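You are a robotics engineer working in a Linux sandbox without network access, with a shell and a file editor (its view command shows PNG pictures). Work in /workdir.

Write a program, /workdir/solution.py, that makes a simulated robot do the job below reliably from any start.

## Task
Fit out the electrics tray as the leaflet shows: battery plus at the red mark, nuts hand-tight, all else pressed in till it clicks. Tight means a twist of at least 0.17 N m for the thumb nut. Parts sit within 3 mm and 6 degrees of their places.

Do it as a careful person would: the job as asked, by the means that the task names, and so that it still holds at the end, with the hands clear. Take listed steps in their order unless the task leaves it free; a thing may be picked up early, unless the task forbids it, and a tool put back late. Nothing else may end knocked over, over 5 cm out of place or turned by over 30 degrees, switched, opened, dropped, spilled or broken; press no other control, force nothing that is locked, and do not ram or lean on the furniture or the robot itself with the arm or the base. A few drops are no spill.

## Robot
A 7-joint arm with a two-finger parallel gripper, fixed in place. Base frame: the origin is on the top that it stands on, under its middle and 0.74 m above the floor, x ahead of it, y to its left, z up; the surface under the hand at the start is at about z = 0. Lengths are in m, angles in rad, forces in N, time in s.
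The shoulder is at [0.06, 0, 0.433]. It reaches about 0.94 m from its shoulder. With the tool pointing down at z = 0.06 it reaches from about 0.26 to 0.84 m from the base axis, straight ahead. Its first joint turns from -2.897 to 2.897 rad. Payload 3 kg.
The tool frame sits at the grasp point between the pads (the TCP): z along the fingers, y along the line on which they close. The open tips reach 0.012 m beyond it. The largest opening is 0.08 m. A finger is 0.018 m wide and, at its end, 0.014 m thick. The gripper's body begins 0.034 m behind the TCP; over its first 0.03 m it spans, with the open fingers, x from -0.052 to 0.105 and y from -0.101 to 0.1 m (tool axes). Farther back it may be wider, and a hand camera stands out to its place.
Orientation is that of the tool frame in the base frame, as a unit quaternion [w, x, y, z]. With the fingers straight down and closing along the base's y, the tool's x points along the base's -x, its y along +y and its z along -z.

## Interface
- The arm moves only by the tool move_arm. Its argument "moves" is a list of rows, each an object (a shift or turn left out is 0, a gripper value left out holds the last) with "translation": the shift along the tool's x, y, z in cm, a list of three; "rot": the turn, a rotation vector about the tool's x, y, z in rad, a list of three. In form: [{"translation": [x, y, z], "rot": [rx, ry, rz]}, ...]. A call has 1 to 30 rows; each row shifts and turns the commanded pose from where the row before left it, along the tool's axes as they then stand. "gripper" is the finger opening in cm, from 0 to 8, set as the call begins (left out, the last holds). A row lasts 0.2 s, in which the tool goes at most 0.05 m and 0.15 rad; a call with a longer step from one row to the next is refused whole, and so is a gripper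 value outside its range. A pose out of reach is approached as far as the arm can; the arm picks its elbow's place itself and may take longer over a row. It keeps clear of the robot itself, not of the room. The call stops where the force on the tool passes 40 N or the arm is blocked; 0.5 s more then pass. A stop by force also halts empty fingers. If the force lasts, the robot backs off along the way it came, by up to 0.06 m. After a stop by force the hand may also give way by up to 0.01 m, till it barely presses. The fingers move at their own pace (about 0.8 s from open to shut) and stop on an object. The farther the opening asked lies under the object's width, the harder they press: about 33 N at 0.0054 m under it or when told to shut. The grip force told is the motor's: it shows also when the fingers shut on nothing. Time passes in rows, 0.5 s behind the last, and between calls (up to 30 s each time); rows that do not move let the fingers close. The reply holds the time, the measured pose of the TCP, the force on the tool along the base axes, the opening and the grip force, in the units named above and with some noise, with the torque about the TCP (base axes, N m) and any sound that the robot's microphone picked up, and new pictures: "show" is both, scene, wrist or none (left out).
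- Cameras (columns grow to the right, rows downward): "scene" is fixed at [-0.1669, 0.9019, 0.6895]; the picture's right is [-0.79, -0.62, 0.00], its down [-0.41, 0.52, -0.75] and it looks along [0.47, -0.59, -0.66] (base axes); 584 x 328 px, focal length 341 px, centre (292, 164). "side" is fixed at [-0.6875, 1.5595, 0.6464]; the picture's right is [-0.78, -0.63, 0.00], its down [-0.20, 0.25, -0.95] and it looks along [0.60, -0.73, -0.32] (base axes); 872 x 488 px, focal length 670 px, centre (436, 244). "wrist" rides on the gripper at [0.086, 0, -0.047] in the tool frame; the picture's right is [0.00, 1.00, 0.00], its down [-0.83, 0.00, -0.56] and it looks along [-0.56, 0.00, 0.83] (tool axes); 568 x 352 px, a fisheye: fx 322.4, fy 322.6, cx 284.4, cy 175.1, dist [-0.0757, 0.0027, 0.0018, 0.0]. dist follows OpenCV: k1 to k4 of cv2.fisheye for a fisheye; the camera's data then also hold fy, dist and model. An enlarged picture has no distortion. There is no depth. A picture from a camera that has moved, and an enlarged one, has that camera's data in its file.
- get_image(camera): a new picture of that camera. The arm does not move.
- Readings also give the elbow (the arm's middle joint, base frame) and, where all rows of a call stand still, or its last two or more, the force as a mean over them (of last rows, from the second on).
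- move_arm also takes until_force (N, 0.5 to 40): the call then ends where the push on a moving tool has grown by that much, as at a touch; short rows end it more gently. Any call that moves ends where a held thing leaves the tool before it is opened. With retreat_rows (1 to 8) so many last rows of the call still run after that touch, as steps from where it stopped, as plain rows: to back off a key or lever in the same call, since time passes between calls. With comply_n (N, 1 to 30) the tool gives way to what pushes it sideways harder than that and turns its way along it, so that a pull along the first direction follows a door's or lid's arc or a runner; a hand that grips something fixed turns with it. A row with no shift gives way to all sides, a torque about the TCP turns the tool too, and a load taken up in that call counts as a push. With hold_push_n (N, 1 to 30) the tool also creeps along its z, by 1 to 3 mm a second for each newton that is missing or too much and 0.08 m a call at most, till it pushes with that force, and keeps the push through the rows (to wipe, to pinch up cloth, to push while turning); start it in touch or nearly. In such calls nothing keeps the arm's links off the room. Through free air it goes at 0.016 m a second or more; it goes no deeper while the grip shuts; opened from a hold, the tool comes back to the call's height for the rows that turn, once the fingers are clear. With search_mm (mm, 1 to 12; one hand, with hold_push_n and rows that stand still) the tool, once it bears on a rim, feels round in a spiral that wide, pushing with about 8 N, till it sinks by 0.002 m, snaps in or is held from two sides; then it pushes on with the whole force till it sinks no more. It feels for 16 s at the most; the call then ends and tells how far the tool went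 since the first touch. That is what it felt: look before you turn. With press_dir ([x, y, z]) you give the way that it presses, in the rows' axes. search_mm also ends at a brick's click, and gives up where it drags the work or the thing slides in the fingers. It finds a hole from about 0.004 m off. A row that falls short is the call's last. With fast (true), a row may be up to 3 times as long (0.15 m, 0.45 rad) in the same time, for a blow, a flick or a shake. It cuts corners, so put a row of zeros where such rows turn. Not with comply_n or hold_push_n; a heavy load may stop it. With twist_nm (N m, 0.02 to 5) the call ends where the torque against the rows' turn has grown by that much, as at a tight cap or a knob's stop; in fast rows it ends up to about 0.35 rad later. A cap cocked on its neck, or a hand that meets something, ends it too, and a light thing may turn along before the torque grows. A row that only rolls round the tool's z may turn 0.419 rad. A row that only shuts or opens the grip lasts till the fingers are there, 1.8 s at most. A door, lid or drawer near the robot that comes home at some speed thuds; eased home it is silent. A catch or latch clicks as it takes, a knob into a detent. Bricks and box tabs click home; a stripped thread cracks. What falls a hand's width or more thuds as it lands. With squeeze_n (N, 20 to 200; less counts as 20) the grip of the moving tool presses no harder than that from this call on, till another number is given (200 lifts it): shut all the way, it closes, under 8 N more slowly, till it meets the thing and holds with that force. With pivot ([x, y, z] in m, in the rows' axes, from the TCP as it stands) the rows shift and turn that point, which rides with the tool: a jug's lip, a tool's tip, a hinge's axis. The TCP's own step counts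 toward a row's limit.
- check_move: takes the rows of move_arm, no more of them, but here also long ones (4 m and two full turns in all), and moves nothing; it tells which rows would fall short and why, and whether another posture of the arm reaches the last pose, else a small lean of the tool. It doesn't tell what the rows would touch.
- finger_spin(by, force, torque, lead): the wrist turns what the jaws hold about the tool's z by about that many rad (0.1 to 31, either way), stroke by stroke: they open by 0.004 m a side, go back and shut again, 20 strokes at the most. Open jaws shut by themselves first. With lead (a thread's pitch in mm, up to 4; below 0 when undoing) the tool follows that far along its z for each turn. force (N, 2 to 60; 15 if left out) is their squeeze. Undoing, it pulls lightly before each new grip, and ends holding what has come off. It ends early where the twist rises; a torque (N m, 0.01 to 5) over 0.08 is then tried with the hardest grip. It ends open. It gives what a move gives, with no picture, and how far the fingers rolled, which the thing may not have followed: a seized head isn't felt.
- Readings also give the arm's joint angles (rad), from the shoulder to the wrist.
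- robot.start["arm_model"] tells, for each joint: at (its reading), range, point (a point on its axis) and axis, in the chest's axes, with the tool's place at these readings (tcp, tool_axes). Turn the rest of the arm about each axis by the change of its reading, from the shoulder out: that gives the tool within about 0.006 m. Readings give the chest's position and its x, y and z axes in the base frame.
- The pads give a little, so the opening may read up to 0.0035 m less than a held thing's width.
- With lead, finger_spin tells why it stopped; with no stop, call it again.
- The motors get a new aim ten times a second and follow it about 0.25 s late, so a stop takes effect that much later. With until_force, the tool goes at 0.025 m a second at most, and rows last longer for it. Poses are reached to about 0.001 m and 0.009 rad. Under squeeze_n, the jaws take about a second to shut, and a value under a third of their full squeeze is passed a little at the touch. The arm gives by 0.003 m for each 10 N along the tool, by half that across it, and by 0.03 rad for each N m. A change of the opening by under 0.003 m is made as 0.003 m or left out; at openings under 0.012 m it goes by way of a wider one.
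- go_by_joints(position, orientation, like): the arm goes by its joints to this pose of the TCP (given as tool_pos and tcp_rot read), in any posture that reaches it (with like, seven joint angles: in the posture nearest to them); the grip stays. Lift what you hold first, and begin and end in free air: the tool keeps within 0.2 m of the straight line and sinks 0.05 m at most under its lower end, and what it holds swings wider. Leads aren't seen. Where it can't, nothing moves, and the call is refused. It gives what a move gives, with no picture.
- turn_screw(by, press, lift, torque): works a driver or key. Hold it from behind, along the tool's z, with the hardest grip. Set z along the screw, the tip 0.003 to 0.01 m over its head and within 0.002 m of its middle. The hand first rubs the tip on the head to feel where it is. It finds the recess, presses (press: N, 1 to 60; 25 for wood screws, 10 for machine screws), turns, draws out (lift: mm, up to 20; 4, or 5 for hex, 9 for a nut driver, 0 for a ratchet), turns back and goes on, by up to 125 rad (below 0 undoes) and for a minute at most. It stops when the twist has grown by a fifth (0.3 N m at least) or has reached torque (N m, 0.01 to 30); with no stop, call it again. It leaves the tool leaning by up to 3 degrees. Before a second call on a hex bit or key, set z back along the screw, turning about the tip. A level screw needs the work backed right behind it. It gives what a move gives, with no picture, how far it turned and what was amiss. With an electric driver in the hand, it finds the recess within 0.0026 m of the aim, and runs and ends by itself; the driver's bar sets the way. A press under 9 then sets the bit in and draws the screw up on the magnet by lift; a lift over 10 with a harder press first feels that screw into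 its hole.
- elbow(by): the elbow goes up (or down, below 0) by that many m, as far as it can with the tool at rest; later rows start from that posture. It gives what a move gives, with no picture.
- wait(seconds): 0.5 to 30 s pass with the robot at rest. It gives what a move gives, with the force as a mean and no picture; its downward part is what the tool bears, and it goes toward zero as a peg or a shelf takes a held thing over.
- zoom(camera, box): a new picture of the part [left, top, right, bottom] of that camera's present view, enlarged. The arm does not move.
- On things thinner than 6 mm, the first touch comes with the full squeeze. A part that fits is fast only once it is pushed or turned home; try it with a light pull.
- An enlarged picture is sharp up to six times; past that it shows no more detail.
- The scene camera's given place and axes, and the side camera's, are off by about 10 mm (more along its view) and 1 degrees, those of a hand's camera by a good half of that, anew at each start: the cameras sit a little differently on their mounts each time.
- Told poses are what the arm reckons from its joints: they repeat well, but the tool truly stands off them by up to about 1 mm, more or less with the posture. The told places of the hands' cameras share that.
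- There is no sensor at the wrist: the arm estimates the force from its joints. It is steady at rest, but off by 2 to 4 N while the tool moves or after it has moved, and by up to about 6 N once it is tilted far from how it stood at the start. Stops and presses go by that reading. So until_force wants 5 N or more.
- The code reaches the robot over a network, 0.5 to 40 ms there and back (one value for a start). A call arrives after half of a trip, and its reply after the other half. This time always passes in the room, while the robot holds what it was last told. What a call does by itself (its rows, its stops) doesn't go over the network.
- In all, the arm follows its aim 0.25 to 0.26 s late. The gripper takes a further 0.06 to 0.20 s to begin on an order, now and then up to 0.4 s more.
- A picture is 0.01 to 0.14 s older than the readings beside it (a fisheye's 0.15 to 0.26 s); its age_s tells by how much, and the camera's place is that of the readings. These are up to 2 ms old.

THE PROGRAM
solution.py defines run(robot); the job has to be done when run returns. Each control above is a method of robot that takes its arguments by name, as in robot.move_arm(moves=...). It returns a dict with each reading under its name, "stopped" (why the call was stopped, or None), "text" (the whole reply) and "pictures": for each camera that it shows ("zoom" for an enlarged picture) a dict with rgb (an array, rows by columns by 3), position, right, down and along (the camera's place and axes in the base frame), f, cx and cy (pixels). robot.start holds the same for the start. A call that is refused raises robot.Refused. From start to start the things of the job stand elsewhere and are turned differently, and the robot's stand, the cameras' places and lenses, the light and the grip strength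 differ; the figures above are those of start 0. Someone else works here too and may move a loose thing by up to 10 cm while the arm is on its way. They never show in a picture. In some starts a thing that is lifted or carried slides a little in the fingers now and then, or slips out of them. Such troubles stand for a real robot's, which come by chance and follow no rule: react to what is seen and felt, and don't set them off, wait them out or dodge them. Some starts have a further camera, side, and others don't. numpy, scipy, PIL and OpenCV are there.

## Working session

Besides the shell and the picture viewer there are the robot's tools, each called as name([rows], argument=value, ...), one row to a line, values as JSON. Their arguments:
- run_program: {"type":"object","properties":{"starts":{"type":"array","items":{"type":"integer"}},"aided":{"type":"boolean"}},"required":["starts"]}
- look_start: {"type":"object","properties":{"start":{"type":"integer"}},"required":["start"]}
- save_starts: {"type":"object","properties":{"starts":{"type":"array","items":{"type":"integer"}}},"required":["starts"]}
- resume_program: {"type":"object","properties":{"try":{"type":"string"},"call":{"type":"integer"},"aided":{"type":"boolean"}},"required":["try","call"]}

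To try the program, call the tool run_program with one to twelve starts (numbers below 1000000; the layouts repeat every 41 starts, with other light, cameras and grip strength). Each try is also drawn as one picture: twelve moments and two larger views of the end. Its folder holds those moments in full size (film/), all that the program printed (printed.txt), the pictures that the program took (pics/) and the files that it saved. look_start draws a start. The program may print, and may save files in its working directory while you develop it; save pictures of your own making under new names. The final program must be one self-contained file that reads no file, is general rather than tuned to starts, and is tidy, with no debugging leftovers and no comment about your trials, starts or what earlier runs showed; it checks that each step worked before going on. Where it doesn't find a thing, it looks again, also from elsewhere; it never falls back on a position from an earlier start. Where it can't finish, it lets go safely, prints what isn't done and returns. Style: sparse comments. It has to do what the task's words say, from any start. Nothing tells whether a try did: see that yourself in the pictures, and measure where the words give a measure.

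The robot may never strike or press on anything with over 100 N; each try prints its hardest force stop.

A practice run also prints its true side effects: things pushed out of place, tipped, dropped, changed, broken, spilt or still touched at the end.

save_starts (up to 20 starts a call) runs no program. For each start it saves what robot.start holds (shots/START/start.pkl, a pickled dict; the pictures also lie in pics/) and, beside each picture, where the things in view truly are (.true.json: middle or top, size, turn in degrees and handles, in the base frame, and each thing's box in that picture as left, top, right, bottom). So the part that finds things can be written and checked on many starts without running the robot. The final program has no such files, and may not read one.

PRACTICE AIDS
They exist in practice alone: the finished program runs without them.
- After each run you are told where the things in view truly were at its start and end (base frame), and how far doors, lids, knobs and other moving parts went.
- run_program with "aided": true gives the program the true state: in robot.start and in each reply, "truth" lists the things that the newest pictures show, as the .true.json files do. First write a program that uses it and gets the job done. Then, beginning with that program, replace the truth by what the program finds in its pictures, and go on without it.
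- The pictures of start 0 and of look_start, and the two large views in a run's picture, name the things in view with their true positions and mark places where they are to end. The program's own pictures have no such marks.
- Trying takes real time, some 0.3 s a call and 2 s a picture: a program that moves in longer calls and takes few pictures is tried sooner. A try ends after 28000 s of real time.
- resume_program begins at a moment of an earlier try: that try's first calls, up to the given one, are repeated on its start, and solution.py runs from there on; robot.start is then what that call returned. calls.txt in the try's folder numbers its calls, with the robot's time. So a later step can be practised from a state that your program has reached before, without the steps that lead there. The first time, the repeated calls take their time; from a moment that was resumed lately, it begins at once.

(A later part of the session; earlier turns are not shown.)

```bash
cd /workdir; sed -i -E "s/spread = \([0-9.]+, 0.8, 0.8, 0.02, 0.04, 0.02\)/spread = (0.8, 0.8, 0.8, 0.02, 0.04, 0.02)/" src/70_lookout.py; cat src/47_search.py; dev/lg.sh 044_start81 | grep -A14 "review" | cut -c1-170 | head -50
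```

```text
# ---------------------------------------------------------------- finding parts in pictures

TABLE = (-530, 530, -260, 232)
PRINTED = sum([Boxes.block(w + 3, d + 3, (24, 26), x, y) for x, y, w, d in LABELS], Boxes())


class Find:
    """A pose of a part, and how well the pictures bear it out."""

    def __init__(self, kind, T, patches, resting):
        if kind is NUT and T[2, 2] < 0:
            T = T @ kind.flip
        self.kind, self.T, self.resting = kind, T, resting
        good, due = support(kind.shape, patches, T)
        self.share = good / max(due, 0.25 * kind.radius * len(patches), 3 * kind.radius)
        self.hidden = due < 4 * kind.radius
        sunk = -min(clearance(kind.boxes, T, NESTS)[0, 0], clearance(kind.boxes, T, GROUND).min())
        afloat = clearance(kind.boxes, T, GROUND + patches[0].blockers).min()
        self.score = ((good - 0.45 * due + 0.03 * due * resting * (1 + 0.7 * T[2, 2])) / kind.radius
                      - max(sunk - 1.5, 0) - np.clip(0.3 * (afloat - 1.5), 0, 1.2))


def ground_level(points, things=Boxes()):
    """The height of the floor, or of a broad and level thing on it, under each point."""
    broad = (things.T[:, 2, 2] > 0.99) & (things.h.min(1) > 11) & (things.h[:, 0] > 50) & (things.T[:, 2, 3] < 80)
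    floors = GROUND + Boxes(things.T[broad], things.h[broad])
    inside = (abs(floors.local(points)) <= floors.h)[..., :2].all(-1)
    return (inside * (floors.T[:, 2, 3] + floors.h[:, 2])).max(-1)


def level_with(kind, T):
    """T turned onto the nearest face that the part can rest on, and the angle that this takes."""
    ups = kind.rests[:, 2]
    if kind.round:
        ups = np.array([UP, -UP, unit(T[2, :3] * (1, 1, 0))])
    else:
        ups = np.r_[ups, -ups]
    up = T[:3, :3] @ ups[(ups @ T[2, :3]).argmax()]
    angle = angle_between(up, UP)
    return moved(T, np.r_[0, 0, 0, unit(np.cross(up, UP)) * angle], kind.centre), angle


def refine(kind, patches, T, resting, reach=None, rise=0.5):
    reach = reach or 1.2 * kind.slack
    turn = reach / kind.radius
    spread = [reach, reach, rise, 1e-5, 1e-5, turn] if resting else [reach] * 3 + [2 * turn] * 3
    for reaches in ((reach, 0.7 * reach), (max(0.45 * reach, 1), 0.9, 0.7)):
        T = fit(kind.shape, patches, T, spread, reaches, kind.centre)
    return Find(kind, T, patches, resting)


def settle(kind, patches, T, reach=None):
    """The best pose near T: free, or at rest on a face."""
    free = refine(kind, patches, T, False, reach)
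    flat, angle = level_with(kind, free.T)
    if angle > 0.2:
        return free
    low, level = kind.lowest(flat), ground_level(kind.middle(flat), patches[0].blockers)
    flat = shifted(flat, UP * (level - low) * (abs(level - low) < 2.5))
    return max(free, refine(kind, patches, flat, True, 1.5), key=lambda find: find.score)


def patches_round(kind, views, centre, radius, blockers):
    probes = centre + grid((-1, 1), (-1, 1), [0]) * min(radius, 15)
    blockers = blockers.near(centre, radius + 90)
    views = [view for view in views if view.holds(view.project(probes)).sum() > 2]
    return [Patch(view, centre, radius + 6, kind.colour, 0.3 + kind.radius / 250, blockers, kind.accent) for view in views]


def colour_votes(kind, views, points, ignored):
    """How much of the part's colour the views show round each point."""
    total, count = np.zeros(points.shape[:-1]), np.zeros(points.shape[:-1])
    for view in views:
        k = min(1, norm(view.middle - view.eye) / view.f)
        uv = view.project(points)
        if not view.holds(uv).any():
            continue
        small = cv2.resize(view.rgb, None, fx=k, fy=k, interpolation=cv2.INTER_AREA) * view.gains
        valid = cv2.resize(view.valid, small.shape[1::-1], interpolation=cv2.INTER_NEAREST)
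        for corners in carry(inv(view.T), (ignored + view.blockers).corners()).reshape(-1, 8, 3):
            if corners[:, 2].min() > 5:
                cv2.fillConvexPoly(valid, cv2.convexHull((view.pixel(corners) * k).astype(np.int32)), 0)
        maps = np.dstack([belief(tone(small, kind.colour.replace('black', 'grey'))) * valid, valid]).astype(np.float32)
        maps = cv2.GaussianBlur(maps, (0, 0), 0.45 * np.sort(kind.boxes.h[0])[1])
        votes = np.array([sample(maps, layer) for layer in (uv + 0.5) * k - 0.5]) * view.holds(uv)[..., None]
        total += votes[..., 0]
        count += votes[..., 1]
    return total / (count + 0.25)


def best_few(kind, patches, rotations, middles, count):
    """The best-supported combinations of a rotation and a place for the part's middle."""
    centre = middles.mean(0)
    poses = kind.placed(rotations[0], centre + rotations[1][:, None] * UP)
    scores = sum(patch.sweep(kind.rough, poses, middles - centre, kind.slack) for patch in patches)
    where, tops = scores.argmax(1), scores.max(1)
    poses = shifted(poses, middles[where] - centre)
    probes = carry(poses, [kind.centre - UP * kind.radius, kind.centre + UP * kind.radius])
    across = poses[:, :3, 0] * (kind.fold > 0)
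    chosen = []
    while len(chosen) < count and tops.max() > 0:
        i = tops.argmax()
        chosen.append(poses[i])
        aligned = across @ across[i] if kind.fold == 1 else abs(across @ across[i])
        tops[(norm(probes - probes[i]).max(1) < 0.55 * kind.radius) & (aligned >= 0.85 * aligned[i])] = 0
    return chosen


def best_of(kind, finds, known):
    finds = [find for find in finds if find and clearance(kind.boxes, find.T, known).min() > -3]
    return max(finds, key=lambda find: find.score, default=None)


def search_among(kind, views, places, middles, known, sure=0.75):
    """The best pose of a part that rests on one of the places or leans with its middle at one of the middles."""
    centre = places.mean(0) + UP * kind.heights.mean()
    patches = patches_round(kind, views, centre, norm(places - places.mean(0)).max() + kind.radius, FITTINGS + known)
    if not patches:
        return None
    finds = [refine(kind, patches, T, True) for lift in ((0, 6.5) if kind is BAR else (0,))
             for T in best_few(kind, patches, (kind.resting, kind.heights), places + UP * lift, 4)]
    best = best_of(kind, finds, known)
    best = best and best_of(kind, [best, settle(kind, patches, best.T)], known)
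    if not best or best.share < sure:
        rotations = kind.leaning()
        leaning = best_few(kind, patches, (rotations, np.zeros(len(rotations))), middles, 5)
        best = best_of(kind, [best] + [settle(kind, patches, T) for T in leaning], known)
    return best


def floor_of(region, step, things=Boxes()):
    X, Y = np.meshgrid(np.arange(*region[:2], step), np.arange(*region[2:], step))
    return np.dstack([X, Y, ground_level(np.dstack([X, Y, 0 * X]), things)])


def search_near(kind, views, centre, reach, known, sure=0.75):
    offsets = steps(reach, kind.slack)
    places = centre + grid(offsets, offsets, [0])
    places[:, 2] = ground_level(places, known)
    return search_among(kind, views, places, centre + grid(*[steps(1, 1) * 1.5 * kind.slack] * 3), known, sure)


def search_by_colour(kind, views, region, known):
    floor = floor_of(region, kind.slack, known)
    levels = np.arange(kind.heights.min(), kind.heights.max() + 8, 1.5 * kind.slack)
    ignored = known + (Boxes(GROUND.T[2], GROUND.h[2] + (0, 0, 14)) if kind.colour not in HUES else PRINTED)
    votes = colour_votes(kind, views, floor + UP * levels[:, None, None, None], ignored)
    peaks = votes.max(0)
    count, labels = cv2.connectedComponents((peaks > 0.3).astype(np.uint8))
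    best = None
    for mask in sorted((labels == i for i in range(1, count)), key=lambda mask: -np.sort(peaks[mask])[-12:].sum())[:6]:
        mask = mask & (peaks > 0.6 * peaks[mask].max())
        places = floor[cv2.dilate(mask.astype(np.uint8), np.ones((3, 3), np.uint8)) > 0]
        k, n = np.unravel_index(np.argsort(-votes[:, mask].ravel())[:60], (len(levels), mask.sum()))
        best = best_of(kind, [best, search_among(kind, views, places, floor[mask][n] + UP * levels[k, None], known)], known)
        if best and best.share > 0.8:
            break
    return best


def search_by_outline(kind, views, region, known):
    """Tries resting poses all over the region, whatever the colours."""
    floor = floor_of(region, 1.3 * kind.slack, known)
    tops = []
    for strip in np.array_split(floor, floor.shape[0] // 28 + 1):
        for tile in np.array_split(strip, floor.shape[1] // 28 + 1, 1):
            places = tile.reshape(-1, 3)
            places = places[known.distance(places + UP * kind.heights.min()).min(1) > kind.core.min()]
            centre = tile.mean((0, 1))
            patches = patches_round(kind, views, centre, np.ptp(tile[..., :2], axis=(0, 1)).max() * 0.7 + kind.radius, Boxes())
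            if len(places) and patches:
                poses = kind.placed(kind.resting, centre + kind.heights[:, None] * UP)
                scores = sum(patch.sweep(kind.rough, poses, places - centre, kind.slack) for patch in patches)
                i, j = np.unravel_index(scores.argmax(), scores.shape)
                tops.append((scores[i, j] / np.sqrt(len(patches)), kind.middle(poses[i]) + places[j] - centre))
    tops.sort(key=lambda top: -top[0])
    return best_of(kind, [search_near(kind, views, middle, 2 * kind.slack, known) for _, middle in tops[:4]], known)


def search(kind, views, region, known):
    """The best pose of a part of this kind in the region, or None."""
    best = search_by_colour(kind, views, region, known)
    if not best or best.share < 0.62:
        best = best_of(kind, [best, search_by_outline(kind, views, region, known)], known)
    return best
713 review _
721 v94 v95 sighted 30 A fuse True ([-7.7 -48.3 34.5] 0.68 R) ERR[0.3 -0.3 -3.5] tilt 0/2 moved 0.6
721 sighted 20 A fuse True ([-28 -48.1 34.5] 0.82 R) ERR[-0 -0.1 -0.5] tilt 0/1 moved 0.2
721 sighted 10 A fuse True ([-47.7 -48 34.5] 0.89 R) ERR[0.3 0 0.5] tilt 0/0 moved 0.5
721 sighted 15 A fuse True ([-67.8 -48 34.5] 0.87 R) ERR[0.2 -0 0.5] tilt 0/1 moved 0.5
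721 sighted 10 A fuse True ([-88 -48.2 34.5] 0.90 R) ERR[0 -0.2 0.5] tilt 0/1 moved 0.2
721 sighted 5 A fuse True ([-107.6 -48.2 34.5] 0.81 R) ERR[0.4 -0.2 0.5] tilt 0/1 moved 0.9
721 ###### [fuse cover -58]
721 next (8.9 fuse cover P=[318.9 -76.1 26.3]/y-7,t52 floor w34 )
726 v96 sighted fuse cover True ([246.2 -63.9 17.6] 0.91 R) moved 3.2
729 descend 14.00 = -0.14
732 set_down [fuse cover -58]
732 free_spot <fuse cover None> [0 0 0]/y0,t180 34.00 [317.8 -74.6 59.7] [fuse cover -58] = [-260 -240 0]/y0,t180
737 v97 in_hand 0.89 shift [3.3 2.1 -0.3] turn [0 0.1 0.7] w33.3
740 move [-335 -238.6 17.1] F [1.1 3 0.3] w33.3 ['r6: UF']
--
1455 review _
1467 v175 v176 sighted fuse cover True ([-57.9 -48.2 36.5] 0.84 R) moved 0.7
1467 sighted relay True ([-99.8 3.7 44] 0.74 R) ERR[0.2 0.7 -0] tilt 0/1 moved 2.1
1467 sighted relay True ([-34.5 3.9 44] 0.75 R) ERR[0.5 0.9 -0] tilt 0/0 moved 0.9
1467 sighted flasher True ([30 4.1 46] 0.90 R) moved 0.2
1467 sighted regulator True ([94.9 -39.9 44] 0.76 R) ERR[-0.1 0.1 -0] tilt 0/0 moved 0.4
1467 sighted ignition unit True ([94.9 57.7 52] 0.79 R) ERR[-0.1 -0.3 -0] tilt 0/0 moved 1.3
1467 sighted battery True ([-44.2 58.5 72] 0.77 R) ERR[-0.2 0.5 -0] tilt 0/0 moved 0.7
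1467 sighted bar True ([-45.1 66.6 116] 0.80 R) ERR[-0.1 0.6 -0] tilt 0/0 moved 0.9
1467 sighted thumb nut True ([-114.6 67 121.5] 0.81 R) ERR[0.4 1 0.5] tilt 0/0 moved 0.8
1467 sighted thumb nut True ([25.1 67.3 121.5] 0.80 R) ERR[0.1 0.3 0.5] tilt 0/0 moved 0.6
1467 sighted red cap True ([-84.2 48.8 118.5] 0.80 R) ERR[-0.2 0.8 -0.5] tilt 0/0 moved 1.8
1467 sighted black cap True ([-4.4 49 118.5] 0.79 R) ERR[-0.4 1 -0.5] tilt 0/0 moved 2.5
```

```bash
cd /workdir; ls; wc -l src/*; cat dev/build.sh; cat dev/seg.py; cat dev/ed.py
```

```text
dev
pics
runs
shots
solution.py
src
start0
viz
   178 src/10_geometry.py
   221 src/20_arm.py
   384 src/30_seeing.py
   147 src/40_bench.py
   133 src/45_parts.py
   185 src/47_search.py
   303 src/50_station.py
   138 src/60_planning.py
   359 src/62_planner.py
   197 src/70_lookout.py
   507 src/80_fitter.py
    11 src/90_run.py
  2763 total
#!/bin/bash
# build.sh [extra files]: src/*.py + extras -> solution.py
cd /workdir; cat src/[0-9]*.py "$@" > solution.py; python3 -c "import ast;ast.parse(open('solution.py').read())"

LIMIT=4200
SEGS=[3]
def HOOK(S,log):
    _l=leaflet
    init=Fitter.__init__
    def init2(self,r):
        init(self,r)
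        k=SEGS[int(r.start['pictures']['wrist']['rgb'].sum())%len(SEGS)]
        log('SEGMENT',k); print('SEGMENT',k)
        st=self.steps
        self.steps=[st[:2],st[2:4],st[4:],st,st[2:]][k]
    Fitter.__init__=init2
def sub(f,a,b,n=1):
    import glob
    p=glob.glob('/workdir/src/%s*'%f)[0]; s=open(p).read(); assert s.count(a)>=1,(f,a); assert n!=1 or s.count(a)==1,(f,a,s.count(a)); open(p,'w').write(s.replace(a,b))
def cut(f,a,b,new):
    import glob
    p=glob.glob('/workdir/src/%s*'%f)[0]; s=open(p).read(); assert s.count(a)==1,(f,a,s.count(a)); i=s.index(a); j=s.index(b,i+1) if b else len(s); open(p,'w').write(s[:i]+new+s[j:])
```

```bash
cd /workdir; cat src/00* src/10* src/20*
```

```text
"""Fits out the electrics tray.

Lengths are in mm. Places are in the board's frame: its origin is on the table
under the middle of the tray, X runs to the right and Y towards the leaflet.
A part's origin is the middle of its foot, with z up as it is fitted.
"""
import itertools

import cv2
import numpy as np
from scipy.sparse.csgraph import dijkstra
from scipy.spatial.transform import Rotation

PI = np.pi
EYE = np.eye(3)
UP = EYE[2]
DOWN = np.diag([-1.0, 1.0, -1.0])
CORNERS = np.array(list(itertools.product((-1.0, 1.0), repeat=3)))


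class Trouble(Exception):
    pass


# ---------------------------------------------------------------- geometry

def rot(axis, angle):
    angle = np.asarray(angle, float)
    R = np.zeros(angle.shape + (3, 3))
    i, j = (axis + 1) % 3, (axis + 2) % 3
    R[..., axis, axis] = 1
    R[..., i, i] = R[..., j, j] = np.cos(angle)
    R[..., j, i] = np.sin(angle)
    R[..., i, j] = -np.sin(angle)
    return R


def spin(vector):
    return Rotation.from_rotvec(vector).as_matrix()


def spin_of(R):
    return Rotation.from_matrix(R).as_rotvec()


def pose(p=(0, 0, 0), R=EYE):
    p, R = np.asarray(p, float), np.asarray(R, float)
    T = np.zeros(np.broadcast_shapes(p.shape[:-1], R.shape[:-2]) + (4, 4))
    T[..., :3, :3], T[..., :3, 3], T[..., 3, 3] = R, p, 1
    return T


def inv(T):
    R = np.swapaxes(T[..., :3, :3], -1, -2)
    return pose(-(R @ T[..., :3, 3:])[..., 0], R)


def carry(T, points):
    return np.asarray(points, float) @ np.swapaxes(T[..., :3, :3], -1, -2) + T[..., None, :3, 3]


def shifted(T, by):
    return pose(T[..., :3, 3] + by, T[..., :3, :3])


def moved(T, x, centre=np.zeros(3)):
    """T shifted by x[:3] and turned by x[3:] about one of its own points."""
    R = spin(x[3:6]) @ T[:3, :3]
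    return pose(T[:3, 3] + x[:3] + (T[:3, :3] - R) @ centre, R)


def norm(v):
    return np.sqrt((np.asarray(v) ** 2).sum(-1))


def unit(v):
    return v / np.maximum(norm(v), 1e-9)[..., None]


def angle_between(a, b):
    return np.arccos(np.clip((a * b).sum(-1), -1, 1))


def around(n):
    return np.arange(n) * 2 * PI / n


class Boxes:
    """Oriented boxes: poses T and half sizes h."""

    def __init__(self, T=(), h=()):
        self.T = np.reshape(T, (-1, 4, 4))
        self.h = np.reshape(h, (-1, 3))

    @staticmethod
    def span(x, y, z):
        lo, hi = np.transpose([x, y, z])
        return Boxes(pose((lo + hi) / 2), abs(hi - lo) / 2)

    @staticmethod
    def block(w, d, z, x=0, y=0):
        return Boxes.span((x - w / 2, x + w / 2), (y - d / 2, y + d / 2), z)

    @staticmethod
    def drum(d, z, x=0, y=0):
        T = pose((x, y, np.mean(z)), rot(2, around(8)[:4]))
        return Boxes(T, [(d / 2, d / 4.83, (z[1] - z[0]) / 2)] * 4)

    def __add__(self, other):
        return Boxes(np.r_[self.T, other.T], np.r_[self.h, other.h])

    def at(self, T):
        return Boxes(T @ self.T, self.h)

    def corners(self):
        return carry(self.T, CORNERS * self.h[:, None]).reshape(-1, 3)

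    def local(self, points):
        R, c = self.T[:, :3, :3], self.T[:, :3, 3]
        flat = np.reshape(points, (-1, 3)) @ R.transpose(1, 0, 2).reshape(3, -1)
        return flat.reshape(np.shape(points)[:-1] + c.shape) - np.einsum('nij,ni->nj', R, c)

    def distance(self, points):
        return norm(np.maximum(abs(self.local(points)) - self.h, 0))

    def near(self, point, reach):
        keep = self.distance(point) < reach
        return Boxes(self.T[keep], self.h[keep])

    def hide(self, points, eye, shrink=0.25):
        """Whether the sight line from each point to the eye passes through a box."""
        a = self.local(points)
        d = self.local(eye) - a
        d = np.where(abs(d) < 1e-9, 1e-9, d)
        h = np.maximum(self.h - shrink, 0.05)
        lo, hi = (-h - a) / d, (h - a) / d
        enter, leave = np.minimum(lo, hi).max(-1), np.maximum(lo, hi).min(-1)
        return ((enter < leave) & (leave > 0) & (enter < 1)).any(-1)


def separation(Ta, ha, Tb, hb):
    """The widest gap between pairs of boxes over their separating axes."""
    At = Ta[:, :3, :3].transpose(0, 2, 1)
    R = At @ Tb[:, :3, :3]
    t = (At @ (Tb[:, :3, 3:] - Ta[:, :3, 3:]))[..., 0]
    A = abs(R)
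    gap = np.maximum((abs(t) - ha - (A * hb[:, None]).sum(2)).max(1),
                     (abs((R * t[..., None]).sum(1)) - hb - (A * ha[..., None]).sum(1)).max(1))
    for i, j in itertools.product(range(3), repeat=2):
        a, b, c, d = (i + 1) % 3, (i + 2) % 3, (j + 1) % 3, (j + 2) % 3
        length = np.sqrt(np.maximum(1 - R[:, i, j] ** 2, 1e-12))
        g = (abs(t[:, b] * R[:, a, j] - t[:, a] * R[:, b, j])
             - ha[:, a] * A[:, b, j] - ha[:, b] * A[:, a, j] - hb[:, c] * A[:, i, d] - hb[:, d] * A[:, i, c])
        gap = np.where(length > 0.03, np.maximum(gap, g / length), gap)
    return gap


def clearance(movers, poses, obstacles, cap=12.0):
    """Gap of each moving box to the obstacles at each pose, up to cap."""
    poses = np.reshape(poses, (-1, 4, 4))
    gaps = np.full((len(poses), len(movers.h)), float(cap))
    if not gaps.size or not len(obstacles.h):
        return gaps
    for first in range(0, len(poses), 500):
        T = poses[first:first + 500, None] @ movers.T
        for m, h in enumerate(movers.h):
            centres = T[:, m, :3, 3]
            middle = centres.mean(0)
            close = obstacles.near(middle, norm(centres - middle).max() + norm(h) + cap)
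            if not len(close.h):
                continue
            k, n = np.nonzero(close.distance(centres) < norm(h) + cap)
            if len(k):
                gap = separation(T[k, m], np.tile(h, (len(k), 1)), close.T[n], close.h[n])
                np.minimum.at(gaps[:, m], first + k, gap)
    return gaps


# ---------------------------------------------------------------- the arm

TIP = 12.0
HAND = (Boxes.span((-21, 21), (-102, 102), (-70, -35))
        + Boxes.span((-31, 31), (-102, 102), (-118, -70))
        + Boxes.span((-46, 46), (-46, 46), (-165, -112))
        + Boxes.span((-54.5, -20), (-22, 22), (-87, -48.7))
        + Boxes(pose((92.5, 0, -69), rot(1, -0.598)), (13.5, 16, 12.8))
        + Boxes(pose((55, 0, -90), rot(1, -0.45)), (36, 14, 11)))


def fingers(shut, opening):
    """The room that the fingers take up between two openings; the tips come first."""
    a, b = shut / 2, opening / 2
    boxes = Boxes()
    for x, inner, outer, z in ((9, 0, 14, (-9, TIP)), (10, 2, 21, (-20, -9)), (10.5, 4, 27, (-36, -20))):
        for side in (-1, 1):
            boxes += Boxes.span((-x, x), (side * (a + inner), side * (b + outer)), z)
    return boxes


def tool(yaw, tilt=0.0):
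    """Fingers down; a positive tilt lifts the camera."""
    return rot(2, yaw) @ rot(1, tilt) @ DOWN


class Joints:
    UPPER = np.array([82.5, 0, 316])
    FORE = np.array([-82.5, 0, 384])
    WRIST = np.array([-88.0, 0, 207])

    def __init__(self, start):
        self.lo, self.hi = np.transpose(start['arm_model']['range'])
        self.shoulder = np.array(start['chest position']) * 1000 + (60, 0, 0)

    def chain(self, q):
        q = np.moveaxis(np.asarray(q, float), -1, 0)
        R3 = rot(2, q[0]) @ rot(1, q[1]) @ rot(2, q[2])
        R4 = R3 @ rot(1, q[3])
        R6 = R4 @ rot(2, q[4]) @ rot(1, q[5])
        elbow = self.shoulder + R3 @ self.UPPER
        wrist = elbow + R4 @ self.FORE
        return elbow, wrist, R4, R6, pose(wrist + R6 @ self.WRIST, R6 @ rot(2, q[6]))

    def forward(self, q):
        return self.chain(q)[-1]

    def balls(self, q):
        """Spheres round the forearm and the wrist."""
        elbow, wrist, R4, R6, _ = self.chain(q)
        centres = [elbow] + [wrist - R4[..., 2] * d for d in (300, 220, 150, 80)]
        centres += [wrist + R6 @ v for v in ((0, -45, 0), (0, 45, 0), (-88, 0, 0), (-88, 0, -35))]
        return np.stack(centres, -2), np.array([85, 70, 68, 78, 88, 60, 60, 55, 50])

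    def postures(self, T):
        """All joint settings that reach T, sampled along the last joint."""
        q7 = np.linspace(self.lo[6], self.hi[6], 360)
        R6 = T[:3, :3] @ rot(2, -q7)
        v = T[:3, 3] - R6 @ self.WRIST - self.shoulder
        a, b = norm(self.UPPER), norm(self.FORE)
        with np.errstate(invalid='ignore'):
            q4 = np.arccos(((v * v).sum(1) - a * a - b * b) / (2 * a * b))
            q4 += np.arccos(self.UPPER @ self.FORE / a / b)
            w = rot(1, -q4) @ self.UPPER + self.FORE
            v6 = np.einsum('nji,nj->ni', R6, v)
            q5 = np.arcsin(-v6[:, 1] / w[:, 0])
        q5 = np.stack([q5, np.sign(q5) * PI - q5])
        q6 = (np.arctan2(w[:, 0] * np.cos(q5), w[:, 2]) - np.arctan2(v6[:, 0], v6[:, 2]) + 2) % (2 * PI) - 2
        R3 = R6 @ rot(1, -q6) @ rot(2, -q5) @ rot(1, -q4)
        k = np.array([1, -1])[:, None, None]
        q = np.stack(np.broadcast_arrays(
            np.arctan2(k * R3[..., 1, 2], k * R3[..., 0, 2]), k * np.arccos(np.clip(R3[..., 2, 2], -1, 1)),
            np.arctan2(k * R3[..., 2, 1], -k * R3[..., 2, 0]), q4, q5, q6, q7), -1).reshape(-1, 7)
        return q[self.slack(q) > 0.04]

    def slack(self, q):
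        return np.minimum(q - self.lo, self.hi - q).min(-1)

    def strain(self, q):
        tight = np.maximum(0.25 - np.minimum(q - self.lo, self.hi - q), 0)
        return (0.3 * q[..., 2] ** 2 + (np.sin(q[..., 1]) * np.sin(q[..., 2])) ** 2 + 0.06 * q[..., 4] ** 2
                + 20 * (tight ** 2).sum(-1) + 4 * np.maximum(0.8 - q[..., 3], 0))

    def follow(self, q, T):
        """The posture that the arm slides into from q on a short straight way to T."""
        q = np.array(q, float)
        for _ in range(25):
            F = self.forward(q + np.r_[np.zeros((1, 7)), 1e-4 * np.eye(7)])
            F = np.r_[F, T[None]]
            d = np.c_[(F[1:, :3, 3] - F[0, :3, 3]) / 300, spin_of(F[1:, :3, :3] @ F[0, :3, :3].T)]
            J, error = d[:7].T / 1e-4, d[7]
            if norm(error) < 3e-4:
                return q
            step = J.T @ np.linalg.solve(J @ J.T + 1e-4 * np.eye(6), error)
            q += step * min(1, 0.2 / abs(step).max())
        return None


class Arm:
    """The robot's controls, with poses in the board's frame."""

    def __init__(self, robot):
        self.robot = robot
        self.joints = Joints(robot.start)
        self.base = np.eye(4)
        self.sounds = []
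        self.read(robot.start)
        self.aim = self.told

    @property
    def clicked(self):
        return any('snap' in sound or 'click' in sound for sound in self.sounds)

    def read(self, reply):
        w, x, y, z = reply['tcp_rot']
        self.told = pose(np.array(reply['tool_pos']) * 1000, Rotation.from_quat([x, y, z, w]).as_matrix())
        self.q = np.array(reply['joint angles'])
        self.width = reply['grip_width'] * 1000
        self.torque = reply['wrist_torque'][2]
        self.text = reply['text']
        self.stopped = bool(reply['stopped']) or 'commanded pose' in self.text
        if self.stopped:
            self.aim = self.told
        self.sounds += [line[6:] for line in self.text.split('\n') if line.startswith('heard:')]

    @property
    def T(self):
        return self.base @ self.told

    @property
    def goal(self):
        return self.base @ self.aim

    def rows(self, T, step, turn=0.14):
        move = inv(self.goal) @ T
        twist = spin_of(move[:3, :3])
        n = int(max(1, np.ceil(norm(move[:3, 3]) / step), np.ceil(norm(twist) / turn)))
        return [{'translation': (spin(-twist * i / n) @ move[:3, 3] / n / 10).tolist(),
                 'rot': (twist / n).tolist()} for i in range(n)]

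    def line(self, T, step=40.0, **options):
        """Moves straight to T and tells whether it got there without a stop."""
        rows = self.rows(T, step)
        for first in range(0, len(rows), 30):
            self.read(self.robot.move_arm(moves=rows[first:first + 30], **options))
            if self.stopped or 'fell short' in self.text:
                self.aim = self.told
                return False
        self.aim = inv(self.base) @ T
        if 'hold_push_n' in options or norm(self.aim[:3, 3] - self.told[:3, 3]) > 14:
            self.aim = self.told
            return False
        return True

    def nudge(self, by, step=40.0, **options):
        return self.line(shifted(self.goal, by), step, **options)

    def feel(self, T, force=6.0, step=1.5):
        """Moves to T till something is in the way; returns how far it is left short."""
        for _ in range(4):
            before = self.T[:3, 3]
            if self.line(T, step, until_force=force):
                return 0.0
            short = norm(T[:3, 3] - self.T[:3, 3])
            if short < 2.5 or norm(self.T[:3, 3] - before) < 1.2 or not self.stopped:
                break
        return short

    def approach(self, T, way, gap):
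        """Comes to gap short of T in stages that take out the arm's own error; returns the pose to aim for."""
        bias = np.zeros(6)
        for far in gap + np.array([6, 3.5, 1.5, 0]):
            if self.feel(moved(shifted(T, way * far), bias), 7, 4) > 1.5:
                return None
            miss = T[:3, 3] - self.T[:3, 3]
            miss = np.r_[miss - way * (miss @ way), spin_of(T[:3, :3] @ self.T[:3, :3].T)]
            if norm(miss[:3]) < 0.35 and norm(miss[3:]) < 0.006:
                break
            bias += 0.8 * miss
        return moved(T, bias)

    def grip(self, opening):
        self.read(self.robot.move_arm(moves=[{}], gripper=float(np.clip(opening, 0, 80)) / 10))

    def twirl(self, angle):
        """Screws down what is between the fingers; returns how far they rolled and whether it turned hard."""
        reply = self.robot.finger_spin(by=angle, force=60, torque=0.25, lead=1)
        self.read(reply)
        self.aim = self.told
        return reply['fingers rolled'], 'the twist at the wrist rose' in self.text or 'too hard' in self.text

    def twist(self):
        """The torque that the shut fingers meet as they roll on a little further."""
        opening, torques = self.width, []
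        self.line(self.goal @ pose(R=rot(2, -0.4)))
        self.grip(0)
        for _ in range(10):
            self.line(self.goal @ pose(R=rot(2, 0.04)))
            torques.append(self.torque)
        self.grip(opening)
        return np.median(torques[1:])

    def rest(self, seconds=0.5):
        self.read(self.robot.wait(seconds=seconds))

    def swing(self, q, T=None):
        """Goes by the joints; tells whether the robot took that way."""
        target = self.joints.forward(q) if T is None else inv(self.base) @ T
        x, y, z, w = Rotation.from_matrix(target[:3, :3]).as_quat().tolist()
        try:
            self.read(self.robot.go_by_joints(position=(target[:3, 3] / 1000).tolist(), orientation=[w, x, y, z],
                                              like=np.asarray(q).tolist()))
        except self.robot.Refused:
            return False
        self.aim = target
        if self.stopped or norm(target[:3, 3] - self.told[:3, 3]) > 6:
            self.aim = self.told
            raise Trouble('the arm was stopped on its way')
        return True

cat: 'src/00*': No such file or directory
```

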